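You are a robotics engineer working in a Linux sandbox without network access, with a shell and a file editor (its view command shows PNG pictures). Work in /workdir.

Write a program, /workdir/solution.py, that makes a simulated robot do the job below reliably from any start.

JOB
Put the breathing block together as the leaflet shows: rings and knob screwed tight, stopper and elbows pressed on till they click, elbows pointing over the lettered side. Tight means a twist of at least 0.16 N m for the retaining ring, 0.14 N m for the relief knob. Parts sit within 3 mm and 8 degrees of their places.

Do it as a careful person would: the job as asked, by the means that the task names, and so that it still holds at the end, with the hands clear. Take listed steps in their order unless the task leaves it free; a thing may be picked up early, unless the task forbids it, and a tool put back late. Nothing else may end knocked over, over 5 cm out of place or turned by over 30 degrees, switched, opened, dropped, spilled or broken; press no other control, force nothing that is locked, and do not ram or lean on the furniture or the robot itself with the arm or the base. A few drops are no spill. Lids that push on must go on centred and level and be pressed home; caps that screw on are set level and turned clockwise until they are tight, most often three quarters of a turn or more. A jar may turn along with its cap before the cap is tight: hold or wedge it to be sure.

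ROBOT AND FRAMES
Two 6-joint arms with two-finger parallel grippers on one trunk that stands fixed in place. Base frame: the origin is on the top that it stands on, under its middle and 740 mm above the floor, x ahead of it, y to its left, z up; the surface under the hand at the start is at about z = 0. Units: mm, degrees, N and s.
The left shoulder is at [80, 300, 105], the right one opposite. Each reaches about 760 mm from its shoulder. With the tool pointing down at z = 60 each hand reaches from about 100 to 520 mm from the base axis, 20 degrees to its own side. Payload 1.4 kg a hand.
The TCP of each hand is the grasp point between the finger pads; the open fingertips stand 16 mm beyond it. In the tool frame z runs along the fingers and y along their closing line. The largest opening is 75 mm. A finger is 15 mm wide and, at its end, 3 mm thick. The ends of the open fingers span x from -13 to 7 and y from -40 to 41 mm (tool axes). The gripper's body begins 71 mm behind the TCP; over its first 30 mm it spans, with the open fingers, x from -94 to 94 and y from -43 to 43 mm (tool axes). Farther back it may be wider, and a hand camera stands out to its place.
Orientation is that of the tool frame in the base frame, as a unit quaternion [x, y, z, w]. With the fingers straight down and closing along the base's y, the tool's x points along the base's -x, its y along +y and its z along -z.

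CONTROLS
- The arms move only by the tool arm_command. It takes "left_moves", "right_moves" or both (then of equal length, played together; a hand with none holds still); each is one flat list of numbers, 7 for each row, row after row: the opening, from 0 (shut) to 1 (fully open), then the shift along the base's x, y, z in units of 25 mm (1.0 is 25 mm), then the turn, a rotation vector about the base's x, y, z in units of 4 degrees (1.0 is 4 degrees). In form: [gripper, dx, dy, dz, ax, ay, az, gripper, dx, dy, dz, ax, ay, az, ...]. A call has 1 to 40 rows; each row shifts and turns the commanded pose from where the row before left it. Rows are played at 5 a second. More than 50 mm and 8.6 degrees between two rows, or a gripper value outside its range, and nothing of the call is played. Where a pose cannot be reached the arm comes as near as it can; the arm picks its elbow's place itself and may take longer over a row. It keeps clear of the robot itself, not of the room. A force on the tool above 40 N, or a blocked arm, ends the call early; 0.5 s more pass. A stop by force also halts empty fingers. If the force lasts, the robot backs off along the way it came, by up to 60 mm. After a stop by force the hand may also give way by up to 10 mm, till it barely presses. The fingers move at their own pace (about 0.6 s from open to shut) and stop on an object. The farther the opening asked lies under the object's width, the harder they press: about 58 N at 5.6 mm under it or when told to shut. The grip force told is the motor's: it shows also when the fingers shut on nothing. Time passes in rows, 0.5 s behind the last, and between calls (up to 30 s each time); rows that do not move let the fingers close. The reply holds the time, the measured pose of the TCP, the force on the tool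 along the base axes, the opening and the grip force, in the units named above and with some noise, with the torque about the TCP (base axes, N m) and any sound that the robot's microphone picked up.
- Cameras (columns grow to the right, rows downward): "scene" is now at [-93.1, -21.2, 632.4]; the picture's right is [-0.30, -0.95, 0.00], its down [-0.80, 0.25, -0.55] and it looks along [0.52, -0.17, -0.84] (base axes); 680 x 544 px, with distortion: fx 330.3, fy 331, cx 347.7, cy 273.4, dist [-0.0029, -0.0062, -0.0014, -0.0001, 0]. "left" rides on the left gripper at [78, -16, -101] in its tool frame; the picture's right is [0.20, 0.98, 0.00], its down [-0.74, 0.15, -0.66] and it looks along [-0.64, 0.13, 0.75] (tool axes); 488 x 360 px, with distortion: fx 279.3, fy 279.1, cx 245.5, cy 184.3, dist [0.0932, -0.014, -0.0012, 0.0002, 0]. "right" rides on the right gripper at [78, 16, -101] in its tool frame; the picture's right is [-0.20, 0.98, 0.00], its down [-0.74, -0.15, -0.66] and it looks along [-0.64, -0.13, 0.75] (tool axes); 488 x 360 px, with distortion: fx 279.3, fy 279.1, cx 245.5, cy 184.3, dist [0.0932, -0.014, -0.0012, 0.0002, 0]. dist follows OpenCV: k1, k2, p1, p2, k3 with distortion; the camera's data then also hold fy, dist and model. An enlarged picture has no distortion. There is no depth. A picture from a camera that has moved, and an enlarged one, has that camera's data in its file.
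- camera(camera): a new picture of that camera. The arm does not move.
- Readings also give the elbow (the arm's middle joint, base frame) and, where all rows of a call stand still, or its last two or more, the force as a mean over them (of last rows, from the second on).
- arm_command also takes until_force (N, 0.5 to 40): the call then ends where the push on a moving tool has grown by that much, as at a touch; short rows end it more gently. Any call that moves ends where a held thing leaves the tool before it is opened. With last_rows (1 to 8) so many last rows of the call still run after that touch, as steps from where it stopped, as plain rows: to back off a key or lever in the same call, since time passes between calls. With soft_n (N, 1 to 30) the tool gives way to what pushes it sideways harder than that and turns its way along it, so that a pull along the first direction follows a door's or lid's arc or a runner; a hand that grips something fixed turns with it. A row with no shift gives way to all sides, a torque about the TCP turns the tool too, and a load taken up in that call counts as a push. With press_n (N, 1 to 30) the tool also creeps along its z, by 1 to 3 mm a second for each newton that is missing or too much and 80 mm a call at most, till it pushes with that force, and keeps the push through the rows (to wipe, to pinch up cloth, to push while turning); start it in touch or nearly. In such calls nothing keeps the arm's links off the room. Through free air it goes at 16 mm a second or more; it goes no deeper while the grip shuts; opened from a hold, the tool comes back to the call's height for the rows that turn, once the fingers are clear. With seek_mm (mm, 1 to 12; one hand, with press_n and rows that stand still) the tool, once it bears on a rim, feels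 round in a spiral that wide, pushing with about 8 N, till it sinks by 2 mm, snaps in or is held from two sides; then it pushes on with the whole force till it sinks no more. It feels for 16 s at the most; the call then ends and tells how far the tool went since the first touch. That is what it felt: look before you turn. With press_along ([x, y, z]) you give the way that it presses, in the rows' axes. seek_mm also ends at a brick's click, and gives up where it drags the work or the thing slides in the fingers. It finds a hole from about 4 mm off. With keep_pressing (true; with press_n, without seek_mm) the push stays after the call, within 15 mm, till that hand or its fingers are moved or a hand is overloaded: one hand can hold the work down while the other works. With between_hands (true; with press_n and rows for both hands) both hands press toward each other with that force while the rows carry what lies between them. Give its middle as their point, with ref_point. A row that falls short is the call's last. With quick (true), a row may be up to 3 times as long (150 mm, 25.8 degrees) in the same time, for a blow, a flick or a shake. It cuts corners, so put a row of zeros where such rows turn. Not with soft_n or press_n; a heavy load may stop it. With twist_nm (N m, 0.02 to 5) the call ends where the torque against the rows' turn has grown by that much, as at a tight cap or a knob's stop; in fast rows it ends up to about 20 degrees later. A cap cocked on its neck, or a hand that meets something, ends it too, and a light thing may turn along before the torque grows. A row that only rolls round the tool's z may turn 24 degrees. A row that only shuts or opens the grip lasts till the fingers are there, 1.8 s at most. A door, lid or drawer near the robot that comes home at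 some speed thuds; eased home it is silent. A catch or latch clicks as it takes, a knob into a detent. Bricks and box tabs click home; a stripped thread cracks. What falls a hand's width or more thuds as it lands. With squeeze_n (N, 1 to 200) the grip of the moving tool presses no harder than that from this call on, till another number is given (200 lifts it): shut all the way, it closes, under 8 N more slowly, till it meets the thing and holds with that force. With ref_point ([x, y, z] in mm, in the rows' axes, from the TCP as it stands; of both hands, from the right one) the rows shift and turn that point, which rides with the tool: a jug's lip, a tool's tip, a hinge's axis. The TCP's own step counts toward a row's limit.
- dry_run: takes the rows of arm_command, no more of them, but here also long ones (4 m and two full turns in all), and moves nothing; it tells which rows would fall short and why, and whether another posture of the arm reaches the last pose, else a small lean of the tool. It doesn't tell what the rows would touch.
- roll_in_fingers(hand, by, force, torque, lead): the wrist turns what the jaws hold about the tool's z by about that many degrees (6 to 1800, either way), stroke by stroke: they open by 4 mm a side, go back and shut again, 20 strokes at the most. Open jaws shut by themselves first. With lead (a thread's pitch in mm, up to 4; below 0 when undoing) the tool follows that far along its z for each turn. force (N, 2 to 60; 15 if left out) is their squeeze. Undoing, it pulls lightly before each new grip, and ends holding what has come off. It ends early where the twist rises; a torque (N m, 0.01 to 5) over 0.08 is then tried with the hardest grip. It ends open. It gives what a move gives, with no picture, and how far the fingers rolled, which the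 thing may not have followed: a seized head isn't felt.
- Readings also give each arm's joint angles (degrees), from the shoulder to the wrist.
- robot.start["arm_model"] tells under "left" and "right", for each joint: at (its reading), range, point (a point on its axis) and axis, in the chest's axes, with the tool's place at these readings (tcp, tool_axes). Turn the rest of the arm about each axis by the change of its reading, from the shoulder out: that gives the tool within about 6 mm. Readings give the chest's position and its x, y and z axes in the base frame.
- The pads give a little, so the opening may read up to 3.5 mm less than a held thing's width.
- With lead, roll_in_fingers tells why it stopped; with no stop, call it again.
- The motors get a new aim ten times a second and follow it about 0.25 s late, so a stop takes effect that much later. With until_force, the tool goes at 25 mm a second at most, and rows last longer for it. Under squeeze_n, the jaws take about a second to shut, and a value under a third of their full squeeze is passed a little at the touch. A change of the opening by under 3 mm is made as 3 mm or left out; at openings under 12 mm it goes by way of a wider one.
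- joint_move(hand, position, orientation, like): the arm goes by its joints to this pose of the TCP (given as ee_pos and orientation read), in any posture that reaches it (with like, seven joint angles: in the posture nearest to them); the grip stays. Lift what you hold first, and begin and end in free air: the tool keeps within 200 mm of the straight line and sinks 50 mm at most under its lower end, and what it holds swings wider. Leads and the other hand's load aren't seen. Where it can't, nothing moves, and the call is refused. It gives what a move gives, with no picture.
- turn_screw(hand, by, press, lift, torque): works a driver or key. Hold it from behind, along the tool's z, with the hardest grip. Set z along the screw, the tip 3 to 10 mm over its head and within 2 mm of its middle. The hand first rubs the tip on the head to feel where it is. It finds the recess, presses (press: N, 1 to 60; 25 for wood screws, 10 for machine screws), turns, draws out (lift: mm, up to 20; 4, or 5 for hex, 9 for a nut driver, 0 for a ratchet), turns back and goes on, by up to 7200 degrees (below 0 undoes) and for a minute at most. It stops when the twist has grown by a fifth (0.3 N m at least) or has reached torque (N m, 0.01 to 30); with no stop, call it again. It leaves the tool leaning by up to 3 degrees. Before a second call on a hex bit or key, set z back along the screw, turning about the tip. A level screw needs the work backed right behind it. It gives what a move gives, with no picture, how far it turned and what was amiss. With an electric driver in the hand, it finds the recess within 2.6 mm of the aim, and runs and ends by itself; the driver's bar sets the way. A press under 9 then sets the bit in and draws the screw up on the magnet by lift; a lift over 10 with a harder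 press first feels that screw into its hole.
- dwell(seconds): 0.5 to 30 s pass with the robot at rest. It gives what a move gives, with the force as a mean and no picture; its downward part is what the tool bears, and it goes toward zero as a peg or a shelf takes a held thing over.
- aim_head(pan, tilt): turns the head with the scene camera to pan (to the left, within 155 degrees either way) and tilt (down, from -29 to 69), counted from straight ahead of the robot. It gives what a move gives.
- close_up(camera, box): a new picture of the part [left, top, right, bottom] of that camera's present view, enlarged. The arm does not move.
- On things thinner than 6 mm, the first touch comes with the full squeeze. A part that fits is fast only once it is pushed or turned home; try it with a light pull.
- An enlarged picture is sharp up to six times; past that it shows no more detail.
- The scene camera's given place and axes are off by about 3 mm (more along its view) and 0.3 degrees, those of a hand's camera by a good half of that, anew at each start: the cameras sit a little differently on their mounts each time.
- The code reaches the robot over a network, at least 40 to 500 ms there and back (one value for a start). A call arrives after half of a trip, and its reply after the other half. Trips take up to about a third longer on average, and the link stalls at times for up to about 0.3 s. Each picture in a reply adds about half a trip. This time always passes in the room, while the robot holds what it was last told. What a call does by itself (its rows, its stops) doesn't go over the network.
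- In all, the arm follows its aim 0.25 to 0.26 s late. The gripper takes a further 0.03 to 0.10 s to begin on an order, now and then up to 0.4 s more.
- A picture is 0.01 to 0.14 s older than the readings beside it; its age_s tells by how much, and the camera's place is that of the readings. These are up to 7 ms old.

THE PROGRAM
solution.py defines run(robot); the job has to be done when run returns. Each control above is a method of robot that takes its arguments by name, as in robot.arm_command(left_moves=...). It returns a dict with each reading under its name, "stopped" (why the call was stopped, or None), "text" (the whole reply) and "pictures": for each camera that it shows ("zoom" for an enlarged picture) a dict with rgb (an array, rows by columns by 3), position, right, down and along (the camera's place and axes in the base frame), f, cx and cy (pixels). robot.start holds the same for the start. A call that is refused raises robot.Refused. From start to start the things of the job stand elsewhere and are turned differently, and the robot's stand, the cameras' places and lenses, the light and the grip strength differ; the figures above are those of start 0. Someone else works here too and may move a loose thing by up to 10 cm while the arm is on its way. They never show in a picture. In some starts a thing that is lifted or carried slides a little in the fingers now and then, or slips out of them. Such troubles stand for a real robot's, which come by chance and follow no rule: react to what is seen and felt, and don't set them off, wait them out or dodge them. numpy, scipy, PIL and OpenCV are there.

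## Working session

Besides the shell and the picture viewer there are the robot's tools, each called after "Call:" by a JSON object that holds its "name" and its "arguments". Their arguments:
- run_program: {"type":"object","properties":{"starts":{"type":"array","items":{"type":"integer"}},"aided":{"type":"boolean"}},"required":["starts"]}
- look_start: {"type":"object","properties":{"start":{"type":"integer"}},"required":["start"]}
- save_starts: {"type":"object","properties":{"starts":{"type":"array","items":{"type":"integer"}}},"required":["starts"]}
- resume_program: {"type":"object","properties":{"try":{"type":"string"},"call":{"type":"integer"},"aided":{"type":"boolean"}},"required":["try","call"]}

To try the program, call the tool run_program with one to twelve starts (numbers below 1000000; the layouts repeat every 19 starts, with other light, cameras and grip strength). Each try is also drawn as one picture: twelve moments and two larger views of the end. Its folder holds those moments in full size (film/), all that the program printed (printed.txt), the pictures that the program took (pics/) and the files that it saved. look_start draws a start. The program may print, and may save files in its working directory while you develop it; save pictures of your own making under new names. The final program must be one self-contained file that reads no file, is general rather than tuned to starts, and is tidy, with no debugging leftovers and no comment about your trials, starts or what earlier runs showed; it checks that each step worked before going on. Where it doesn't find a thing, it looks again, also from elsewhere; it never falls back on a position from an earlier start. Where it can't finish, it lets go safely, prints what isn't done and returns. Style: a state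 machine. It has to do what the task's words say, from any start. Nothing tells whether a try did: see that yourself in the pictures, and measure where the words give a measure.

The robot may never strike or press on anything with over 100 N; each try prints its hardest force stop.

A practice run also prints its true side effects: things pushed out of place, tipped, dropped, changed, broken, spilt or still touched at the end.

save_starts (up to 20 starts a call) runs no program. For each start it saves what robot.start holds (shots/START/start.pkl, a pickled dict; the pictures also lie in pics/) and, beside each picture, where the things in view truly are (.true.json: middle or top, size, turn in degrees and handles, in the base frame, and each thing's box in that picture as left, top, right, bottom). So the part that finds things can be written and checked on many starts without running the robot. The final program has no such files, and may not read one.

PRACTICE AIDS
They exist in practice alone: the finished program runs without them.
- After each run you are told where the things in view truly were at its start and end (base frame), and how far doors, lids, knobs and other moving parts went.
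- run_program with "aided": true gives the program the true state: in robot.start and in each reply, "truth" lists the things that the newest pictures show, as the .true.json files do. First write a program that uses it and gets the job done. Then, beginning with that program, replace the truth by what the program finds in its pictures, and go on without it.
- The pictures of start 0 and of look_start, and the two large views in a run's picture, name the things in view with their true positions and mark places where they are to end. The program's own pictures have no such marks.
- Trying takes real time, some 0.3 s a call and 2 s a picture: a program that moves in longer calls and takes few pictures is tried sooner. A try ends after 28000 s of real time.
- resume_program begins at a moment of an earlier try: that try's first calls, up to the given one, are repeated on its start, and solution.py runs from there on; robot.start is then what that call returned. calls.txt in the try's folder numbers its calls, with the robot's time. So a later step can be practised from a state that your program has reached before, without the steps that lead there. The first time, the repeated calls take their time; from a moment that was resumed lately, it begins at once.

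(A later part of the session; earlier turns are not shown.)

```bash
cd /workdir && ls && wc -l src/* && cat tmp/pl1.out | tail -40
```

```text
build.sh
dev
pics
runs
shots
solution.py
src
start0
tmp
    95 src/a_geometry.py
   146 src/b_shapes.py
   250 src/c_vision.py
   119 src/d_parts.py
   229 src/e_arm.py
   161 src/f_bench.py
   284 src/g_survey.py
   261 src/h_plan.py
   490 src/i_job.py
  2035 total
0 7s seat>R10:1 seat>R15:1 disc>R15:1 disc>R22:5 dome>R12:1 dome>R12:1 ring>R7:3 ring>R10:4 popp>R27:4 spri>R12:5 knob>R-10:8 sens>R12:2 sens>R17:2 elbo>R17:5 elbo>R25:6 stop>R20:3
1 28s seat>R7:1 seat>L12:2 disc>R7:1 disc>R10:1 dome>R10:1 dome>L15:2 ring>R5:3 ring>R20:5 popp>R15:1 spri>R17:1 knob>R10:4 sens>R12:1 sens>L-12:9 elbo>R12:1 elbo~L10:8 elbo>R12:2 stop_R47:45 stop~R-35:13 stop>R10:1
2 10s seat>R10:1 seat>L20:2 disc>R12:1 disc>L22:5 dome>R12:1 dome>L22:2 ring>R7:3 ring>L25:8 popp>L12:1 spri>L12:1 knob>R12:4 sens>L17:2 sens>R12:2 elbo~R22:9 elbo>R12:2 elbo~L30:12 elbo>R17:4 stop>R12:1
3 16s seat>R17:1 seat>R7:2 disc>R17:5 disc>R42:10 dome>R12:1 dome>R20:2 ring>R2:6 ring>R27:8 popp>R22:5 spri>R12:2 knob>R27:6 sens>R20:2 sens>L20:3 elbo~R37:9 elbo>L22:2 elbo~R-30:13 elbo>L27:3 stop~R52:11 stop>R7:1
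4 8s seat>L7:1 seat>R12:1 disc>R12:1 disc>L7:2 dome>L7:1 dome>R15:1 ring>L5:3 ring>R7:3 popp>L15:1 spri>L17:1 knob>R22:7 sens>R10:1 sens~L50:16 sens>L5:1 elbo>R10:2 elbo>L15:2 stop>R12:2
```

```bash
cd /workdir && cat src/i_job.py
```

```text
# ---------------------------------------------------------------------------------- the job

State = Enum("State", "SURVEY CALIBRATE SEARCH CHOOSE APPROACH GRASP PINCH UNSCREW LIFT SET_DOWN CARRY ALIGN "
                      "INSERT SCREW PRESS RELEASE CHECK RECOVER FINISH DONE")


class Job:
    """The state machine. Each state is a method that returns the next state, or raises a Setback."""
    SEEN = 0.5                      # least merit of a part in a close look
    TOUCH, SHOVE = 5.5, 33          # upward force that tells a touch, and the most that a press fit is given
    SNUG, TIGHT, FIRM = 0.14, 0.28, 0.5     # twists as read, which have the joints' friction in them
    PITCH, THREAD = 2.4, 7.2        # of the screw caps, and how far over their rest they meet the thread
    NUDGES = ((0, 0), (0, 0), (1.3, 0), (-1.3, 0), (0, 1.3), (0, -1.3))
    SETBACKS_A_STEP = 20            # a failed attempt counts twice, a change of grip once

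    def __init__(self, robot):
        self.arms = [Arm(robot, side) for side in ("left", "right")]
        self.bench = Bench([arm.foot for arm in self.arms])
        self.surveyor, self.planner = Survey(robot, self.bench), Planner(self.bench, self.arms)
        self.plan = self.arm = self.part = None
        self.held = None        # pose of the gripped part in the tool frame
        self.hover = None       # height at which the lowered tool is clear of things again
        self.block = None       # the block as the working hand sees it
        self.spin = 0           # yaw of the gripped part on its port
        self.threaded = False   # whether the gripped cap may be on its thread
        self.misses = self.fumbles = self.setbacks = 0
        self.sought, self.fewest_open = [], np.inf

    def run(self):
        state = State.SURVEY
        while state is not State.DONE:
            try:
                state = getattr(self, state.name.lower())()
            except Setback as setback:
                print(f"{state.name}: {setback}")
                self.setbacks += 1
                state = State.RECOVER if self.setbacks < 1.5 * self.SETBACKS_A_STEP else State.FINISH

    # ------------------------------------------------------------------ looking round and choosing

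    def survey(self):
        for arm in self.arms:
            arm.park()
        if self.setbacks > self.SETBACKS_A_STEP:
            return State.FINISH
        self.surveyor.update()
        return State.CHOOSE if all(arm.calibrated for arm in self.arms) else State.CALIBRATE

    def calibrate(self):
        """Learn where an arm truly is, from how its camera sees the block in several postures."""
        arm, block = next(arm for arm in self.arms if not arm.calibrated), self.bench.block
        looks = []
        for joints in self.planner.outlooks(arm, apply(block, Z * 50), 6):
            if looks:
                arm.go(sweep([arm.wanted, (arm.wanted + joints) / 2 + RISE, joints]))
            else:
                arm.travel(joints)
                arm.find_mount()
            looks.append((arm.joints, arm.backlash, arm.tool, arm.look(self.bench.covers())))
        for shift, turn, count in ((20, 3, 1), (6, 1.5, 3), (3, 1, 6), (2, 0.5, 6)):
            sightings = []
            for joints, backlash, tool, view in looks:
                guess = tool @ inv(arm.tool_at(joints, backlash=backlash)) @ block
                fit = view.locate(BLOCK, guess, (shift, shift, min(shift, 12), turn, turn, turn), Z * 50, 3, 3)
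                sightings.append((fit.score, (joints, backlash, block @ inv(fit.place) @ tool)))
            sightings = [sighting for score, sighting in sorted(sightings, key=lambda s: -s[0])[:count] if score > 0.22]
            misses = arm.calibrate(sightings) if sightings else []
        if looks and (len(misses) < 4 or np.median(misses) > 1.5):
            arm.errors *= 0
            raise Setback(f"the {arm.side} hand does not see the block well")
        arm.calibrated = True
        return State.SURVEY

    def search(self):
        """Look with the hand cameras for parts that the scene camera does not show well: where it hints at them, then all over."""
        bench = self.bench
        spots = [thing[:3, 3] + X * shift for thing in (bench.block, *bench.trays) for shift in (90, -90)]
        for point, radius in [*product(self.surveyor.leads(self.sought), [100]), *product(spots, [300])]:
            arm = min(self.arms, key=lambda arm: abs(norm(point - arm.foot[:3, 3]) - 300))
            for joints in self.planner.outlooks(arm, point, 2):
                if set(self.sought) & set(bench.lacking(Survey.SURE)):
                    arm.travel(joints)
                    self.surveyor.find_parts([arm.look((), point, radius)], hidden=True)
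            arm.park()
        return State.CHOOSE

    def choose(self):
        steps = self.bench.open_steps()
        self.setbacks = 0 if len(steps) < self.fewest_open else self.setbacks + 1
        self.fewest_open = min(self.fewest_open, len(steps))
        if not steps:
            return State.FINISH
        kind = steps[0][0]
        doubtful = [kind] if self.setbacks > 2 and kind in self.bench.lacking(Survey.SURE) else []
        sought, self.sought = self.sought, self.bench.lacking() + doubtful
        if self.sought and self.sought != sought:
            return State.SEARCH
        if not self.bench.loose(kind):
            self.setbacks, self.sought = self.setbacks + 4, []
            raise Setback(f"no {kind.name} is to be seen")
        self.plan = self.best_plan(kind, [port for other, port in steps if other is kind])
        self.arm, self.part = self.plan.arm, self.plan.part
        self.part.place, self.block, self.misses = self.plan.place, self.bench.block, 0
        return State.PINCH if self.plan.opening else State.APPROACH

    # ------------------------------------------------------------------ taking a part

    def approach(self):
        """Hover over the part, see just where it is, and suit the tilt of the hand to that."""
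        arm, part, plan = self.arm, self.part, self.plan
        arm.opening = min(2 * part.kind.radius + 2 * SLACK, FULL_OPENING)
        arm.travel(arm.joints_for(self.at_part(self.rise() + HOVER)))
        self.hover = arm.goal[2, 3]
        self.see_part((5, 5, 3, 1, 1) if lean_of(part.place) < 5 else (5, 5, 4, 4, 4))
        costs = self.planner.grip_costs(arm, part)[grip_turns(part) == plan.turn][0]
        plan.tilt = TILTS[np.argmin(np.minimum(costs, 35) + 1.5 * abs(TILTS - plan.tilt))]
        arm.opening = min(grip_width(part) + SLACK, FULL_OPENING)
        arm.move(self.at_part(self.rise() + 3))
        arm.settle()
        self.see_part((1.5, 1.5, 1, 0.3, 0.3))
        return State.GRASP

    def grasp(self):
        arm, part = self.arm, self.part
        self.reach_down(self.at_part(0))
        fast = part.kind.joint != "loose" and self.bench.port_under(part)
        arm.grip(0, 200 if fast else 20)
        part.hidden = False
        if arm.width < part.kind.width - 5:
            self.surveyor.mistakes.append(copy(part))
        self.feel_held()
        held, pinch = inv(arm.tool) @ part.place, grip_place(part)[0]
        if part.lean and not part.kind.round:
            squared = aligning(held[:3, 1], held[:3, 1] * Y)
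        else:
            squared = aligning(held[:3, 2], held[:3, 2] * (X + Z))
        self.held = pose(apply(held, pinch) * (X + Z)) @ squared @ pose(-apply(held, pinch)) @ held
        return State.UNSCREW if fast and part.kind.joint == "screw" else State.LIFT

    def pinch(self):
        """Take a part just as it lies, to put it down in the open."""
        arm, part, plan = self.arm, self.part, self.plan
        tool, arm.opening = self.planner.straddle(part, plan.turn, plan.tilt)[0], plan.opening
        self.surveyor.mistakes.append(copy(part))
        arm.travel(arm.joints_for(along(Z, self.rise() + HOVER) @ tool))
        self.hover = arm.goal[2, 3]
        arm.settle()
        self.reach_down(tool)
        arm.grip(0, 20)
        self.held = inv(arm.tool) @ part.place
        return State.RECOVER

    def unscrew(self):
        """Take off a cap that is not known to sit right: turn it back for as long as it resists a light pull."""
        arm = self.arm
        self.plan.port, self.threaded = self.bench.port_under(self.part), True
        self.see_block()
        self.spin = yaw_of(inv(self.block) @ arm.tool @ self.held)
        last, first = self.stroke_ends()
        for _ in range(2 + int(1200 / (last - first))):
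            height = self.foot()[2]
            arm.move(self.at_port(height + 9), 3, free=False)
            if arm.force[2] > -self.TOUCH and self.foot()[2] > height + 5:
                self.threaded = False
                return State.LIFT
            arm.move(self.at_port(height), 3, free=False)
            self.regrip(height, first)
            self.spin_to(last, height + 1, (last - first) / 360 * self.PITCH)
        raise Setback(f"the {self.part.kind.name} does not come off")

    def lift(self):
        self.arm.move(along(Z, self.hover - self.arm.goal[2, 3]) @ self.arm.goal, 8)
        self.see_held()
        return State.CARRY if self.plan.port else State.SET_DOWN

    def set_down(self):
        """Put the gripped part down on its planned spot, as nearly in the planned stance as the hand can."""
        arm, kind, stand = self.arm, self.part.kind, self.plan.stand
        floor = kind.lowest(stand.place)
        tools = hand(YAWS[:, None], TILTS)
        places = tools @ self.held
        tools[..., :3, 3] = stand.middle - apply(places, kind.middle)
        tools[..., 2, 3] = [floor - kind.lowest(place) for place in places[0]]
        costs = self.planner.strain(arm, tools, arm.width + SLACK, self.rise() + HOVER, [self.part])
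        askew = lean_of(inv(stand.place) @ places)
        costs += askew / 5 if stand.lean else self.planner.askew_cost(kind, askew)
        if not kind.round:
            costs += (wrapped(bearing(places[..., 1]) - bearing(stand.place[:, 1])) / 6) ** 2
        if costs.min() == np.inf:
            raise Setback(f"the {kind.name} can't be put down there")
        tool = tools[np.unravel_index(costs.argmin(), costs.shape)]
        self.bring(along(Z, 15) @ tool)
        self.hover = tool[2, 3] + self.rise() + HOVER
        with suppress(Setback):
            self.see_held()
        tool = along(Z, floor - kind.lowest(tool @ self.held)) @ tool
        arm.move(along(Z, 7) @ tool)
        unloaded = arm.force[2]
        for rise in np.arange(5, -8, -1.5):
            arm.move(along(Z, rise) @ tool, free=False)
            if arm.force[2] > max(unloaded + 2.5, 3.5):
                break
        self.let_go()
        print(f"The {kind.name} is put down for a new grip.")
        return State.SURVEY

    # ------------------------------------------------------------------ mounting it

    def carry(self):
        kind, port = self.part.kind, self.plan.port
        spins = YAWS if kind.round else np.array([0, -2, 2])
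        costs = self.planner.port_costs(self.arm, self.part, port, self.at_port(kind.rest, spins))
        if costs.min() == np.inf:
            raise Setback(f"the {kind.name} can't be mounted in this grip")
        self.spin = spins[np.argmin(costs + (0 if kind.round else abs(spins)))]
        tops = [part.kind.rest + part.kind.height for part in self.bench.stack(port)]
        self.bring(self.at_port(max([kind.entry + 5, *tops]) + 8))
        self.see_block()
        self.see_held()
        return State.ALIGN

    def align(self):
        """Come down over the port in steps, measuring the port and the part anew after each."""
        for gap in (7, 3):
            self.arm.move(self.at_port(self.part.kind.entry + gap), 6)
            self.arm.settle()
            self.see_held()
            self.see_block()
        miss = change(self.arm.tool, self.at_port(self.foot()[2]))
        if norm(self.foot()[:2]) > 3 or norm(miss[3:]) > 3:
            return self.try_again(f"the {self.part.kind.name} is not in line with its port")
        return State.INSERT

    def insert(self):
        """Lower the part till it is all but home, or till it stands on something."""
        arm, kind = self.arm, self.part.kind
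        end = {"loose": max(kind.rest + 1, PORTS[self.plan.port].top + 3 - self.tips()),
               "screw": kind.rest + self.THREAD + 1, "press": kind.rest + 5}[kind.joint]
        height = kind.entry + 3
        for stage in np.linspace(kind.entry - 3.5, min(end, kind.entry - 4), 2 + int((kind.entry - end) / 8)):
            arm.go(arm.joints_for(self.at_port(np.linspace(height, stage, 5)[1:])), free=False)
            height = stage
            if arm.force[2] > self.TOUCH or self.foot()[2] > height + 3:
                if self.foot()[2] < max(end + 1.5, kind.rest + 4.5):
                    break
                return self.try_again(f"the {kind.name} stands {self.foot()[2] - kind.rest:.0f} mm high")
        return {"loose": State.RELEASE, "screw": State.SCREW, "press": State.PRESS}[kind.joint]

    def screw(self):
        """Turn the cap clockwise under a light push: fast along its thread, slowly near the end, in small steps once snug."""
        arm, kind = self.arm, self.part.kind
        self.misses, self.threaded = 0, True
        first, last = self.spin, self.stroke_ends()[1]
        turned, snug, twists = 0, 0, []
        arm.grip(0, 40)
        while turned < 2000:
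            left = 360 * self.THREAD / self.PITCH - turned
            height = kind.rest + self.PITCH * max(left, 0) / 360
            if self.spin < last + 4:
                self.regrip(height, first)
            spin, angle = self.spin, 3 if snug else min(np.clip(left - 50, 10, 70), self.spin - last)
            stopped = self.spin_to(spin - angle, height - 2, -self.PITCH * angle / 360, 0.15 if angle > 10 else None)
            turned += max(spin - self.spin, 3)
            if angle <= 10 and arm.moment[2] > self.TIGHT:
                twists.append(arm.moment[2])
            if len(twists) > 10 or max(twists, default=0) > self.FIRM:
                print(f"The {kind.name} reads {max(twists):.2f} N m after {turned:.0f} degrees.")
                return State.RELEASE
            snug = 8 if stopped or arm.moment[2] > self.SNUG else max(snug - 1, 0)
        raise Setback(f"the {kind.name} does not get tight")

    def press(self):
        """Push the part down with a hard grip till it clicks."""
        arm, kind = self.arm, self.part.kind
        arm.grip(0)
        for height in np.arange(kind.rest + 2, kind.rest - 40, -3):
            arm.move(self.at_port(height), free=False)
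            clicked = arm.reply.get("heard") in ("snap", "click")
            if clicked or arm.force[2] > self.SHOVE:
                break
        arm.move(self.at_port(kind.rest), 4, free=False)
        if not clicked:
            return self.try_again(f"the {kind.name} did not click", 2)
        return State.RELEASE

    def release(self):
        self.hover = max(self.hover, self.arm.goal[2, 3] + self.rise() + 5)
        self.let_go()
        return State.CHECK

    def check(self):
        """See whether the part sits where it should. One that is fast and can't be seen well counts as home."""
        bench, part, port = self.bench, self.part, self.plan.port
        part.place = bench.seat_of(part.kind, port)
        with suppress(Setback):
            self.see_block()
        home = Part(part.kind, self.block @ inv(bench.block) @ part.place)
        view = self.arm.look([Placed(bench.block_shape(), self.block)], home.middle, part.kind.size + 12)
        seen = sight(view, home, (0.5, 0.5, 3, 2, 2), close=True)
        part.place = bench.block @ inv(self.block) @ seen.place
        if not (bench.is_home(part, port) if seen.merit > self.SEEN else part.kind.joint != "loose"):
            raise Setback(f"the {part.kind.name} does not sit right on the {port} port")
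        part.port = port
        print(f"The {part.kind.name} is on the {port} port.")
        return State.SURVEY

    # ------------------------------------------------------------------ setbacks and the end

    def recover(self):
        """Draw the hand back. A loose part that it still holds is put down on a free spot first."""
        arm, part = self.arm, self.part
        if self.held is not None and not self.threaded:
            self.withdraw()
            arm.grip(0, 20)
            spots = list(self.planner.free_spots(part, arm, arm))[self.fumbles:]
            if arm.width > 3 and spots:
                self.plan.port, self.misses, self.fumbles = None, 0, self.fumbles + 1
                self.plan.stand = Part(part.kind, pose(spots[0], Z * yaw_of(part.place)))
                return State.SET_DOWN
        if arm and arm.opening == 0:
            self.let_go()
        self.withdraw()
        return State.SURVEY

    def finish(self):
        with suppress(Setback):
            if self.arm and self.arm.opening == 0:
                self.let_go()
            for arm in self.arms:
                arm.park()
        steps = self.bench.open_steps()
        for kind, port in steps:
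            print(f"Not done: the {kind.name} on the {port} port.")
        if not steps:
            print("The breathing block is put together.")
        return State.DONE

    # ------------------------------------------------------------------ helpers of the states

    def best_plan(self, kind, ports):
        """A proper grip, with ever less room if need be. Where there is none, or it keeps failing, a mere pinch."""
        planner, loose = self.planner, self.bench.loose(kind)
        planner.variety = max(self.setbacks / 2 - 1, 0)
        for planner.daring in (0, 3, 6):
            plan = planner.plan(kind, ports)
            awkward = [part for part in loose if not self.bench.port_under(part)
                       and (plan.cost == np.inf or self.surveyor.is_puzzling(part))]
            for choice in (*map(planner.pinch, awkward), plan):
                if choice.cost < np.inf:
                    return choice
        self.surveyor.mistakes += map(copy, loose)
        raise Setback(f"no hand can get at the {kind.name}")

    def rise(self):
        return self.planner.grip_depth(self.part)

    def at_part(self, rise):
        return along(Z, rise) @ self.planner.grasp(self.part, self.plan.turn, self.plan.tilt)

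    def at_port(self, height, spin=None):
        """The tool pose that holds the part's foot at a height over its port. Each miss shifts the aim a little."""
        tool = (self.block @ PORTS[self.plan.port].place @ along(Z, height)
                @ about(Z, self.spin if spin is None else spin) @ inv(self.held))
        return tool @ pose((*self.NUDGES[self.misses], 0))

    def foot(self):
        """Where the foot of the gripped part is, from the table under its port."""
        return (inv(self.block @ PORTS[self.plan.port].place) @ self.arm.tool @ self.held)[:3, 3]

    def tips(self):
        """Height of the fingertips over the foot of the gripped part."""
        return apply(inv(self.held), gripper_points(0))[:, 2].min()

    def reach_down(self, tool):
        """Lower the open fingers round the part, till the tool is at a pose or all but there."""
        for rise in (self.rise() - 4, 3, 0):
            self.arm.move(along(Z, rise) @ tool, 5, free=False)
            if self.arm.force[2] > self.TOUCH:
                if change(tool, self.arm.tool)[2] < 4.5:
                    break
                raise Setback(f"the fingers met something beside the {self.part.kind.name}")

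    def bring(self, tool):
        """Carry the gripped part, low and slowly, till the tool is at a pose."""
        arm, self.hover = self.arm, None
        arm.go(sweep(self.planner.low_way(arm, arm.joints_for(tool), self.part, self.held), 22))
        self.hover = tool[2, 3]

    def stroke_ends(self):
        """The spins between which the hand can turn the cap on its port, the anticlockwise end first."""
        kind, port = self.part.kind, self.plan.port
        costs = self.planner.strain(self.arm, self.at_port(kind.rest, self.spin + YAWS), kind.width + 9, self.THREAD,
                                    [self.part, port, *self.bench.stack(port)])
        return self.spin + stroke_lengths(costs[::-1])[-1], self.spin - max(stroke_lengths(costs)[0], 20)

    def spin_to(self, spin, height, climb=0, twist=None):
        """Turn the hand about the port's axis. Tell whether a growing twist has stopped it."""
        shares = np.linspace(0, 1, 2 + int(abs(spin - self.spin) / 6.5))[1:]
        path = self.arm.joints_for(self.at_port(height + climb * shares, self.spin + (spin - self.spin) * shares))
        stopped = self.arm.follow(path, **({"twist_nm": twist} if twist else {}))
        if stopped and "torque" not in stopped:
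            raise Setback(stopped)
        self.spin = spin + wrapped(yaw_of(inv(self.block) @ self.arm.goal @ self.held) - spin)
        return bool(stopped)

    def regrip(self, height, spin):
        self.arm.grip(self.part.kind.width + 10)
        self.held = self.held @ along(Z, self.tips() - self.part.kind.hold)
        self.spin_to(spin, height)
        self.arm.settle()
        self.arm.grip(0, 40)
        self.feel_held()

    def try_again(self, trouble, tries=len(NUDGES)):
        if self.misses + 1 >= tries:
            raise Setback(trouble)
        print(f"Lifting to try again: {trouble}.")
        self.arm.move(along(Z, self.hover - self.arm.goal[2, 3]) @ self.arm.goal, 5)
        self.misses += 1
        self.see_held()
        return State.ALIGN

    def believable(self, seen, expected, share=1.0):
        """Whether a close look is clear enough. Less is asked of one that finds the part just where it was expected."""
        return seen.merit > share * self.SEEN * (0.6 if norm(change(expected, seen.place)) < 2.5 else 1)

    def see_part(self, doubt):
        part = self.part
        covers = [Placed(BLOCK, self.bench.block), *self.bench.covers(part)]
        seen = sight(self.arm.look(covers, part.middle, part.kind.size + 2 * doubt[0] + 6), part, doubt, close=True)
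        if not self.believable(seen, part.place) or norm(change(part.place, seen.place)[3:]) > 25:
            seen = self.surveyor.reconsider(self.arm.look(covers, part.middle, 100), part)
            seen.hidden = True
            self.surveyor.mistakes.append(copy(part))
            self.surveyor.keep_best([seen if other is part else other for other in self.bench.parts])
            raise Setback(f"the {part.kind.name} is not where it was")
        part.place = seen.place

    def feel_held(self):
        part, width = self.part, self.arm.width
        if not part.kind.width - 5 < width < grip_width(part) + 3:
            raise Setback(f"the fingers are {width:.0f} mm apart, which does not fit the {part.kind.name}")

    def see_held(self):
        """Measure how the part sits in the fingers. It takes a clearer sight to believe that it has slid."""
        arm, kind = self.arm, self.part.kind
        self.feel_held()
        picture = arm.look((), apply(arm.tool @ self.held, kind.middle), kind.size + 10).picture
        tool = about(Y, -lean_toward(self.held, 0))     # a pose of the tool in which the part is upright
        view, place = View(picture, tool @ arm.mount, [Placed(Fingers(arm.width), tool)]), tool @ self.held
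        turn = 0 if kind.round else 2
        seen = sight(view, Part(kind, place), (1.5, 0.8, 1.5, 0.5, 2, turn), close=True)
        slid = clearest(sight(view, Part(kind, changed(place, np.r_[0, 0, 0, Y * lean], Z * kind.hold)),
                              (4, 1, 5, 2, 6, 2 * turn), close=True) for lean in (-12, 0, 12))
        seen = slid if slid.merit > 1.15 * seen.merit else seen
        if not self.believable(seen, place, 0.9):
            raise Setback(f"the {kind.name} does not sit in the fingers as it should")
        self.held = inv(tool) @ seen.place
        if norm(change(place, seen.place)[3:]) > 25:
            raise Setback(f"the {kind.name} has turned in the fingers")

    def see_block(self):
        """Measure where the block is from the hand, by its ports and what is mounted on them."""
        bench = self.bench
        place = self.part.place if self.held is None else self.arm.tool @ self.held
        middle = apply(PORTS[self.plan.port].place, Z * 55)
        view = self.arm.look([Placed(self.part.kind.shape, place)])
        fit = view.locate(bench.block_shape(), self.block, (2, 2, 0.7, 0.3, 0.3, 0.5), middle, 2.5)
        if fit.score < (0.12 if norm(apply(fit.place, middle) - apply(self.block, middle)) < 4 else 0.18):
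            raise Setback("the block is not where it was")
        self.block = fit.place

    def let_go(self):
        if self.held is not None:
            self.part.place, self.part.hidden = self.arm.tool @ self.held, False
        self.arm.grip(max(self.arm.width, grip_width(self.part)) + 9)
        self.held, self.threaded, self.fumbles = None, False, 0
        self.withdraw()

    def withdraw(self):
        """Go straight up from among the things."""
        hover, self.hover = self.hover, None
        if hover is not None:
            self.arm.move(along(Z, hover - self.arm.goal[2, 3]) @ self.arm.goal, 6)


def run(robot):
    Job(robot).run()
```

```bash
cd /workdir && cat src/g_survey.py src/d_parts.py; ps aux | grep python | head
```

```text
# ---------------------------------------------------------------------------------- finding things

def sight(view, guess, doubt, close=False):
    """Fit a guessed part in a picture. Close to the hand it is shaded and partly hidden, so less is asked there."""
    kind = guess.kind
    step, peaks = (1, 3) if close else (1.5, 1)
    doubt = (*doubt, guess.turn_doubt)[:6]
    fit = view.locate(kind.shape, guess.place, doubt, kind.middle, step, peaks)
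    if not kind.round and fit.score > 0.2:      # its body fits whichever way the spout points
        turned = fit.place @ about(Z, np.arange(0, 360, 10))
        tallies = np.array([view.tally(kind.shape, place, 1.5 * step) for place in turned])
        if tallies.max() > 1.1 * tallies[0]:
            fit = view.locate(kind.shape, turned[tallies.argmax()], (*doubt[:5], 5), kind.middle, step, 1)
    score = fit.score if close else view.support(kind.shape, fit.place, kind.tint, step)
    return Part(kind, fit.place, score / kind.clarity)


def clearest(sightings):
    return max(sightings, key=lambda part: part.merit)


class Survey:
    """Keeps the bench up to date from pictures."""
    SURE, PRESUMED, DOUBTFUL, FAINT = 0.78, 0.7, 0.6, 0.4       # merits of a sighting
    STIRRED = 8                                                 # least change of colour that tells of a moved thing

    def __init__(self, robot, bench):
        self.robot, self.bench = robot, bench
        self.scene, self.views = None, []
        self.before = {}        # for each kind, the scene as the work on it began
        self.hints = []         # faint sightings
        self.mistakes = []      # sightings that the hand did not bear out

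    def update(self):
        """Look for everything where it was, then ever more widely for what is not there."""
        bench, self.hints = self.bench, []
        self.look()
        if not self.furniture_stands():
            self.find_furniture()
        self.keep_best([self.confirm(part) for part in bench.parts])
        for kind, _ in bench.open_steps()[:1]:
            self.before.setdefault(kind, self.scene)
        for kind in bench.lacking(self.SURE):
            self.keep_best(bench.parts + self.perched(kind))
        self.find_parts(self.views)
        for kind in bench.lacking(self.SURE):
            self.keep_best(bench.parts + self.strays(kind))
        if bench.lacking():
            seen = len(self.views)
            for spot in table_grid(130):
                if min(norm(spot - thing[:3, 3]) for thing in [bench.block, *bench.trays]) < 330:
                    self.view_of(spot)
            self.find_parts(self.views[seen:])

    def look(self):
        self.scene, self.views = View(self.robot.camera(camera="scene")["pictures"]["scene"]), []

    def view_of(self, point, border=40):
        """An enlarged picture of the scene camera that shows a point."""
        for view in self.views:
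            if view.shows(view.pixels(point), border):
                return view
        reply = self.robot.close_up(camera="scene", box=self.scene.box_round(point, 185))
        self.views.append(View(reply["pictures"]["zoom"]))
        return self.views[-1]

    def furniture_stands(self):
        """Whether the block and the trays are about where they were."""
        bench = self.bench
        if bench.block is None:
            return False
        block = self.fit_block(self.view_of(bench.block[:3, 3], 200), bench.block, 3)
        if block.score < 0.25:
            return False
        bench.set_block(block.place)
        return all(self.view_of(tray[:3, 3], 200).locate(TRAY_MAT, tray, (2, 2, 1, 0, 0, 1), Z * 10, 5).score > 0.2
                   for tray in bench.trays)

    def fit_block(self, view, guess, doubt):
        guess = pose(guess[:3, 3] * (1, 1, 0), Z * yaw_of(guess))
        shape = Shape(BLOCK_RIM, self.bench.block_shape())
        return view.locate(shape, guess, (doubt, doubt, 0, 0, 0, 2), Z * BLOCK_TOP, 4, 1)

    def find_furniture(self):
        """Turn the head till the block is about in the middle of its picture, and find the trays and the leaflet."""
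        bench, pans = self.bench, [self.robot.start["head pan, tilt"][0], 0, -40, 40]
        for _ in range(7):
            pan = pans.pop(0) if pans else 0
            self.robot.aim_head(pan=float(pan), tilt=55)
            self.look()
            trays = self.find_trays()
            block = self.find_block(trays)
            if block.score > 0.3:
                facing = bearing(block.place[:3, 3] - self.scene.eye)
                if abs(facing - pan) > 8:
                    pans.insert(0, facing)
                    continue
                bench.set_block(block.place)
                bench.trays, bench.leaflet = trays, self.find_leaflet()
                for thing in (bench.block, *trays):
                    self.view_of(thing[:3, 3], 200)
                bench.set_block(self.fit_block(self.views[0], bench.block, 2).place)
                return
        raise Setback("the block is not to be seen")

    def find_trays(self):
        view, spots, trays = self.scene, table_grid(12), []
        pixels = view.pixels(spots + Z * TRAY_FLOOR)
        green = view.sample(cv2.blur(np.float32(view.tinted(MINT)), (61, 61)), pixels) > 0.25
        for guess in view.search(TRAY_MAT, spots[green], np.arange(0, 180, 4), MINT) if green.any() else ():
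            if all(norm(guess[:3, 3] - tray[:3, 3]) > 240 for tray in trays):
                fit = view.locate(TRAY_MAT, guess, (6, 6, 0, 0, 0, 2), Z * 10, 8)
                trays += [fit.place] if fit.score > 0.3 else []
            if len(trays) == 2:
                break
        return trays

    def find_block(self, trays):
        spots = table_grid(12)
        for tray in trays:
            spots = spots[box_distance(tray, spots, TRAY_HALF) > 50]
        guesses = islice(self.scene.search(BLOCK_RIM, spots, np.arange(0, 180, 4)), 12)
        return max((self.fit_block(self.scene, guess @ about(Z, turn), 6) for guess, turn in product(guesses, (0, 180))),
                   key=lambda fit: fit.score)

    def find_leaflet(self):
        spots = table_grid(12)
        spots = spots[norm(spots - self.bench.block[:3, 3], axis=1) < 450]
        fit = max((self.scene.locate(LEAFLET, guess, (8, 8, 1, 0.5, 0.5, 2), LEAFLET_TOP / 2, 12, 1)
                   for guess in islice(self.scene.search(LEAFLET, spots, np.arange(-150, -29, 4)), 8)),
                  key=lambda fit: fit.score)
        return fit.place if fit.score > 0.22 else None

    def confirm(self, part):
        """Look for a part at its known place. One that cannot be seen well is presumed there till it is seen elsewhere."""
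        bench, kind = self.bench, part.kind
        fast = part.port and (kind.joint != "loose" or bench.stack(part.port)[-1] is not part)
        if fast and kind.round:
            return Part(kind, part.place, np.inf, part.port)
        view = self.view_of(part.middle)
        if bench.ground(part.middle) == BLOCK_TOP:
            view = view.covered([Placed(BLOCK, bench.block), *bench.covers(part)])
        else:
            view = view.covered([Placed(BLOCK, bench.block)])
            part.place = kind.grounded(part.place, bench.ground(part.middle))
        seen = sight(view, part, (0.5, 0.5, 0.3, 0.3, 0.3) if fast else (2, 2, 0.3, 0.3, 0.3))
        if fast and seen.merit > self.SURE and not bench.is_home(seen, part.port):
            return seen
        if part.port:
            return Part(kind, part.place, np.inf if fast or seen.merit > self.FAINT else self.PRESUMED, part.port)
        return part if part.hidden and seen.merit < self.SURE else seen

    def perched(self, kind):
        """Sightings of a kind on the ports that await it."""
        bench, found = self.bench, []
        for port in kind.ports:
            if next((step[0] for step in bench.open_steps() if step[1] == port), None) is kind:
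                seat = bench.seat_of(kind, port)
                view = self.view_of(seat[:3, 3]).covered([Placed(BLOCK, bench.block)])
                found += [sight(view, Part(kind, along(Z, rise) @ seat), (slack, slack, 3, 3 * slack, 3 * slack))
                          for rise, slack in ((0, 0.5), (7, 1.5), (kind.entry - kind.rest, 3))]
        return found

    def stir(self, kind, points):
        """By how much the scene's colour at points has changed since the work on a kind began."""
        return norm(self.scene.colours(points) - self.before.get(kind, self.scene).colours(points), axis=1)

    def is_stirred(self, part):
        return np.median(self.stir(part.kind, part.points)) > self.STIRRED

    def is_puzzling(self, part):
        """Whether something has come to lie there that the hand has failed on twice since it last pinched at it."""
        failures = sum(wrong.kind is part.kind and norm(wrong.middle - part.middle) < 25 for wrong in self.mistakes)
        return failures % 3 == 2 and self.is_stirred(part)

    def strays(self, kind):
        """Sightings of a kind where the scene has changed most."""
        spots, found = table_grid(7), []
        stirred = np.minimum(self.stir(kind, spots) // self.STIRRED, 3)
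        spots, weights = spots[stirred > 0], stirred[stirred > 0]
        near = norm(spots[::3, None] - spots, axis=2) < kind.size + 10
        while len(found) < 5 and (near @ weights).max(initial=0) > 4:
            patch = near[(near @ weights).argmax()]
            spot = np.average(spots[patch], 0, weights[patch])
            view = self.view_of(spot, 70).covered([Placed(BLOCK, self.bench.block)])
            found.append(self.reconsider(view, Part(kind, pose(spot - kind.middle))))
            weights[norm(spots - spot, axis=1) < kind.size + 20] = 0
        return found

    def find_parts(self, views, hidden=False):
        """Search pictures for the lacking kinds, in ever less likely stances. Each round skips what has been found."""
        for how in ("upright", "upright", "fallen", "askew"):
            kinds = self.bench.lacking(self.PRESUMED - 0.01 if how == "askew" else self.SURE)
            found = [part for view, kind in product(views, kinds) for part in self.spot(view, kind, how)]
            for part in found:
                part.hidden = hidden
            self.keep_best(self.bench.parts + found)

    def spot(self, view, kind, how):
        """Sightings of a kind anywhere in a picture."""
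        bench, tried = self.bench, []
        view = view.covered([*view.covers, Placed(BLOCK, bench.block)])
        stances = [kind.grounded(stance, TRAY_FLOOR) for stance in kind.stances(how)]
        tries = min(len(stances), 4)
        for match in view.scan(kind.shape, stances, kind.middle, kind.tint, 2.5):
            guess = self.on_ground(view, Part(kind, match.place))
            if (not bench.has_room_for(guess) or bench.is_over_port(guess)
                    or any(part.merit > self.SURE and self.clash(guess, part) for part in bench.parts)
                    or sum(norm(guess.middle - part.middle) < 15 for part in tried) >= tries):
                continue
            tried.append(self.try_stance(view, guess, how, 2))
            if len(tried) == 4 * tries:
                break
        if how == "fallen" and tried:
            tried.append(self.reconsider(view, clearest(tried), ("upright", "fallen")))
        return tried

    def try_stance(self, view, guess, how, doubt):
        """Fit a guessed part, and fit it again once it rests on what is under it."""
        seen = sight(view, guess, (doubt, doubt, 0.3, *((10, 10, 10) if how == "askew" else (0.5, 0.5))))
        if seen.merit < 0.25:
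            return seen
        return sight(view, self.on_ground(view, seen.levelled() if how == "askew" else seen), (2, 2, 0.3, 0.5, 0.5))

    def reconsider(self, view, hint, hows=("upright", "fallen", "askew")):
        """The sighting, in whatever stance, that explains most of what is seen where there was a hint of a part."""
        kind, seen = hint.kind, []
        for how in hows:
            for stance in kind.stances(how)[:1 if how == "upright" else None]:
                guess = self.on_ground(view, Part(kind, pose(hint.middle) @ stance @ pose(-kind.middle)))
                seen.append(self.try_stance(view, guess, how, 6))
        return max(seen, key=lambda part: part.merit ** 2.5 * len(view.outline(kind.shape, part.place, 2)[0]))

    def leads(self, kinds):
        """Up to three places, well apart, where there were hints of these kinds."""
        places = []
        for hint in sorted(self.hints, key=self.credit, reverse=True):
            if hint.kind in kinds and all(norm(hint.middle - place) > 40 for place in places):
                places.append(hint.middle)
        return places[:3]

    def on_ground(self, view, part):
        """A part moved along the line of sight till it rests on the table, a tray, the block or what rises from it."""
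        bench, ray = self.bench, (view.eye - part.middle) / (view.eye - part.middle)[2]
        for level in (BLOCK_TOP, TRAY_FLOOR, 0):
            shift = ray * (level - part.kind.lowest(part.place))
            if bench.ground(part.middle + shift) == level:
                break
        if level == BLOCK_TOP:
            shifts = shift + np.outer(np.arange(0, 56, 3), ray)
            gaps = bench.distance(part.points + shifts[:, None], [other for other in bench.parts if not other.port])
            shift = shifts[np.argmax(gaps.min(1) > -2)]
        return Part(part.kind, pose(shift) @ part.place)

    @staticmethod
    def clash(one, other):
        """Whether two sightings would fill the same room."""
        apart = norm(one.middle[:2] - other.middle[:2])
        stacked = one.kind is not other.kind and (one.port in other.kind.ports or other.port in one.kind.ports)
        return apart < 0.8 * (one.kind.radius + other.kind.radius) and not stacked

    def credit(self, part):
        """The merit of a sighting in the light of what else is known. On a port, only a change of the scene vouches for it."""
        if part.port:
            return part.merit
        stirred = self.is_stirred(part)
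        if not self.bench.has_room_for(part) or (self.bench.is_over_port(part) and not stirred):
            return 0
        return part.merit + 0.3 * stirred - 0.15 * sum(
            part.kind is wrong.kind and norm(change(part.place, wrong.place)) < 10 for wrong in self.mistakes)

    def keep_best(self, sightings):
        """Keep the clearest sightings, as many of each kind as the kit has."""
        kept = []
        for part in sorted(sightings, key=self.credit, reverse=True):
            if any(self.clash(part, other) for other in kept):
                continue
            if part.merit < self.SURE:
                self.hints.append(part)
            if self.credit(part) > self.DOUBTFUL and sum(other.kind is part.kind for other in kept) < len(part.kind.ports):
                kept.append(part)
        self.bench.parts = kept


# ---------------------------------------------------------------------------------- the kit

def port(x, y, outer, bore, top, floor):
    return Turned([(outer, 40), (outer, top - 0.9), (outer - 0.9, top), (bore + 1.2, top), (bore, top - 1.2),
                   (bore, 40), (floor, 40.25), (0, 40.25)], pose((x, y, 0)), unseen=(5,))


# The block's frame is on the table under its middle. Its lettered side faces along -y.
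PORTS = {
    "INSP valve": port(-82, 30, 23.1, 18.9, 56, 11.9),
    "EXP valve": port(0, 30, 23.1, 18.9, 56, 11.9),
    "relief": port(82, 30, 17.1, 10.95, 62, 6.85),
    "INSP": port(-82, -42, 13.5, 9.5, 54, 5.9),
    "EXP": port(0, -42, 13.5, 9.5, 54, 5.9),
    "oxygen": port(82, -42, 13.0, 8.5, 50, 5.9),
}
VALVES, RELIEF, HOSES, OXYGEN = ("INSP valve", "EXP valve"), ("relief",), ("INSP", "EXP"), ("oxygen",)
BLOCK_HALF, BLOCK_TOP = (120, 70), 40
BLOCK, BLOCK_RIM = Shape(*PORTS.values(), Box(BLOCK_HALF, BLOCK_TOP - 1)), rectangle(BLOCK_HALF, BLOCK_TOP)

TRAY_HALF, TRAY_FLOOR, TRAY_TOP = (130, 120), 8, 14
TRAY_MAT = rectangle((125, 115), 10)

# The leaflet leans back. Its frame is at the middle of its lower edge.
LEAFLET_HALF, LEAFLET_TOP = 210, np.array([0, 134, 265])
LEAFLET = Lines([[X * x + LEAFLET_TOP * v / 297 for x in (-210, 210)] for v in (0, 96, 183, 270, 297)]
                + [[X * x + LEAFLET_TOP * v / 297 for v in (0, 297)] for x in (-210, -200, -120, 40, 200, 210)]
                + [[X * x + LEAFLET_TOP * v / 297 for v in (96, 270)] for x in (-40, 120)])

# Colours, as the middle and the half width of their hue, saturation and value.
MINT, GREEN = (152, 22, 0.45, 0.25, 0.7, 0.35), (138, 20, 0.8, 0.25, 0.5, 0.45)
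BLUE, RED, YELLOW = (215, 20, 0.75, 0.3, 0.6, 0.45), (5, 20, 0.75, 0.3, 0.6, 0.45), (48, 22, 0.75, 0.3, 0.6, 0.45)
BLACK, WHITE = (0, 180, 0.5, 0.5, 0, 0.38), (0, 180, 0, 0.25, 1, 0.5)
GREY, CLEAR = (0, 180, 0, 0.28, 0.5, 0.42), (0, 180, 0, 0.42, 1, 0.75)


@dataclass(eq=False)
class Kind:
    """A kind of part. Its frame is at the middle of its foot, with z up as it is mounted."""
    name: str
    ports: tuple
    joint: str          # loose, screw or press
    tint: tuple
    shape: Shape
    width: float        # where it is gripped
    hold: float         # height on the part that the fingertips reach down to
    entry: float        # height of its foot over the table where it first meets its port
    rest: float         # height of its foot when it is home
    clarity: float = 0.6        # the usual score of its outline
    either_way_up: bool = False

    def __post_init__(self):
        self.body = self.shape.pieces[0]
        self.round = len(self.shape.pieces) == 1
        self.height, self.radius = self.body.top, self.body.radius
        self.middle = Z * self.height / 2
        self.size = np.hypot(self.radius if self.round else SPOUT.top, self.height / 2)
        radii, heights = self.body.profile.T
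        self.tipping = np.degrees(np.arctan2(radii[heights == 0].max(), self.height / 2))
        self.belly = heights[radii.argmax()]
        self.points = np.vstack([piece.edges(X * 500, 5)[0] for piece in self.shape.pieces])

    def lowest(self, place):
        """Height of its lowest point."""
        ups = [(place @ piece.place)[2] for piece in self.shape.pieces]
        return min(up[3] + min(piece.profile @ (-norm(up[:2]), up[2])) for piece, up in zip(self.shape.pieces, ups))

    def grounded(self, place, level):
        return along(Z, level - self.lowest(place)) @ place

    def stances(self, how):
        """The ways in which it may be turned when it stands, has fallen on level ground, or leans on something."""
        if how == "upright":
            leans = [pose()]
        elif how == "askew":
            leans = list(about(Y, np.arange(20, 90 if self.either_way_up else 180, 28)))
        else:
            hull = cv2.convexHull(np.float32(np.r_[self.body.profile, self.body.profile * (-1, 1)]))[:, 0]
            leans = [about(Y, bearing(side)) for side in np.roll(hull, -1, 0) - hull if side[1] > 7.5]
            if not self.round:      # it rolls or tips onto its spout
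                leans = [about(Y, 90 * side) @ about(Z, 10 * side) for side in (1, -1)] + list(about(X, (33.5, 90)))
            leans += [] if self.either_way_up else [about(Y, 180)]
        return [about(Z, yaw) @ lean for lean in leans
                for yaw in range(0, 1 if self.round and abs(lean[2, 2]) > 0.99 else 360, 30 if how == "askew" else 15)]


SEAT = Kind("valve seat", VALVES, "loose", BLACK, Shape(Turned(
    [(0, 0), (17.5, 0), (18.45, 1), (18.45, 7.9), (15.65, 7.9), (15.65, 24.8), (14.45, 26), (12.55, 26), (4, 26),
     (2.3, 26), (2.3, 39.5), (0.9, 41), (0, 41)])), width=31.3, hold=17, entry=56, rest=40)
DISC = Kind("valve disc", VALVES, "loose", WHITE, Shape(Turned(
    [(2.85, 0), (13.55, 0), (13.55, 2), (6, 2), (6, 12), (2.85, 12), (2.85, 0)], unseen=(6,))),
    width=12, hold=5, entry=81, rest=66, clarity=0.65)
DOME = Kind("valve dome", VALVES, "loose", CLEAR, Shape(Turned(
    [(17.5, 0), (18.45, 0.9), (18.45, 6), (22.55, 6), (22.55, 9), (18.5, 9), (18.5, 34.2), (17, 35.7), (0, 37),
     (0, 34.7), (16.3, 33.3), (16.3, 0.9)], unseen=(0,), clear=True)), width=37, hold=20, entry=66, rest=50, clarity=0.37)
RING = Kind("retaining ring", VALVES, "screw", BLUE, Shape(Turned(
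    [(24.7, 0), (27.95, 0), (27.95, 15.2), (27.15, 16), (19.07, 16), (19.07, 13), (23.5, 13), (23.5, 1.2), (24.7, 0)],
    unseen=(6, 8))), width=55.5, hold=4, entry=73, rest=46.7)
POPPET = Kind("relief poppet", RELIEF, "loose", YELLOW, Shape(Turned(
    [(0, 0), (9.5, 0), (10.5, 1), (10.5, 3.9), (6.17, 3.9), (6.17, 30.65), (4.72, 32), (0, 32)])),
    width=12.3, hold=22, entry=62, rest=40)
SPRING = Kind("relief spring", RELIEF, "loose", GREY, Shape(Turned(
    [(6.9, 0), (9.8, 0), (9.8, 1.9), (9.4, 1.9), (9.4, 27.8), (9.8, 27.8), (9.8, 29.7), (6.9, 29.7), (6.9, 27.8),
     (6.9, 0)], unseen=(3, 4, 9))), width=19.6, hold=19, entry=72, rest=44, clarity=0.55, either_way_up=True)
KNOB = Kind("relief knob", RELIEF, "screw", RED, Shape(Turned(
    [(0, 26), (17.5, 26), (17.5, 1.2), (18.7, 0), (21.9, 0), (21.9, 29.3), (19.44, 31.9), (12.04, 31.9), (0, 31.9)],
    unseen=(1,))), width=43.8, hold=14, entry=64, rest=50)
SENSOR = Kind("flow sensor", HOSES, "loose", YELLOW, Shape(Turned(
    [(5.45, 0), (8, 0), (9, 1), (9, 11.9), (9, 16.1), (9, 27), (8, 28), (5.45, 28), (5.45, 0)], unseen=(8,))),
    width=18, hold=16, entry=54, rest=40, either_way_up=True)
SPOUT = Turned([(10.55, 13), (10.55, 38.4), (8.8, 38.4), (8.8, 13)], pose((0, 0, 24.7), (90, 0, 0)), unseen=(0, 3))
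ELBOW = Kind("hose elbow", HOSES, "press", GREY, Shape(Turned(
    [(0, 0), (17, 0), (17, 35), (14, 38), (0, 38)]), SPOUT), width=34, hold=18, entry=68, rest=40, clarity=0.55)
STOPPER = Kind("port stopper", OXYGEN, "press", GREEN, Shape(Turned(
    [(0, 0), (6.7, 0), (7.7, 1), (7.7, 9), (12.95, 9), (12.95, 19.5), (11.45, 21), (0, 21)])),
    width=25.9, hold=13.5, entry=50, rest=41)
KINDS = (SEAT, DISC, DOME, RING, POPPET, SPRING, KNOB, SENSOR, ELBOW, STOPPER)      # in the leaflet's order
agent     9571  0.0  0.0   7696  3184 ?        S    11:07   0:00 timeout 570 python3 tmp/pl1.py
agent     9630  0.0  0.0   4320  2640 ?        S    11:08   0:00 grep python
```

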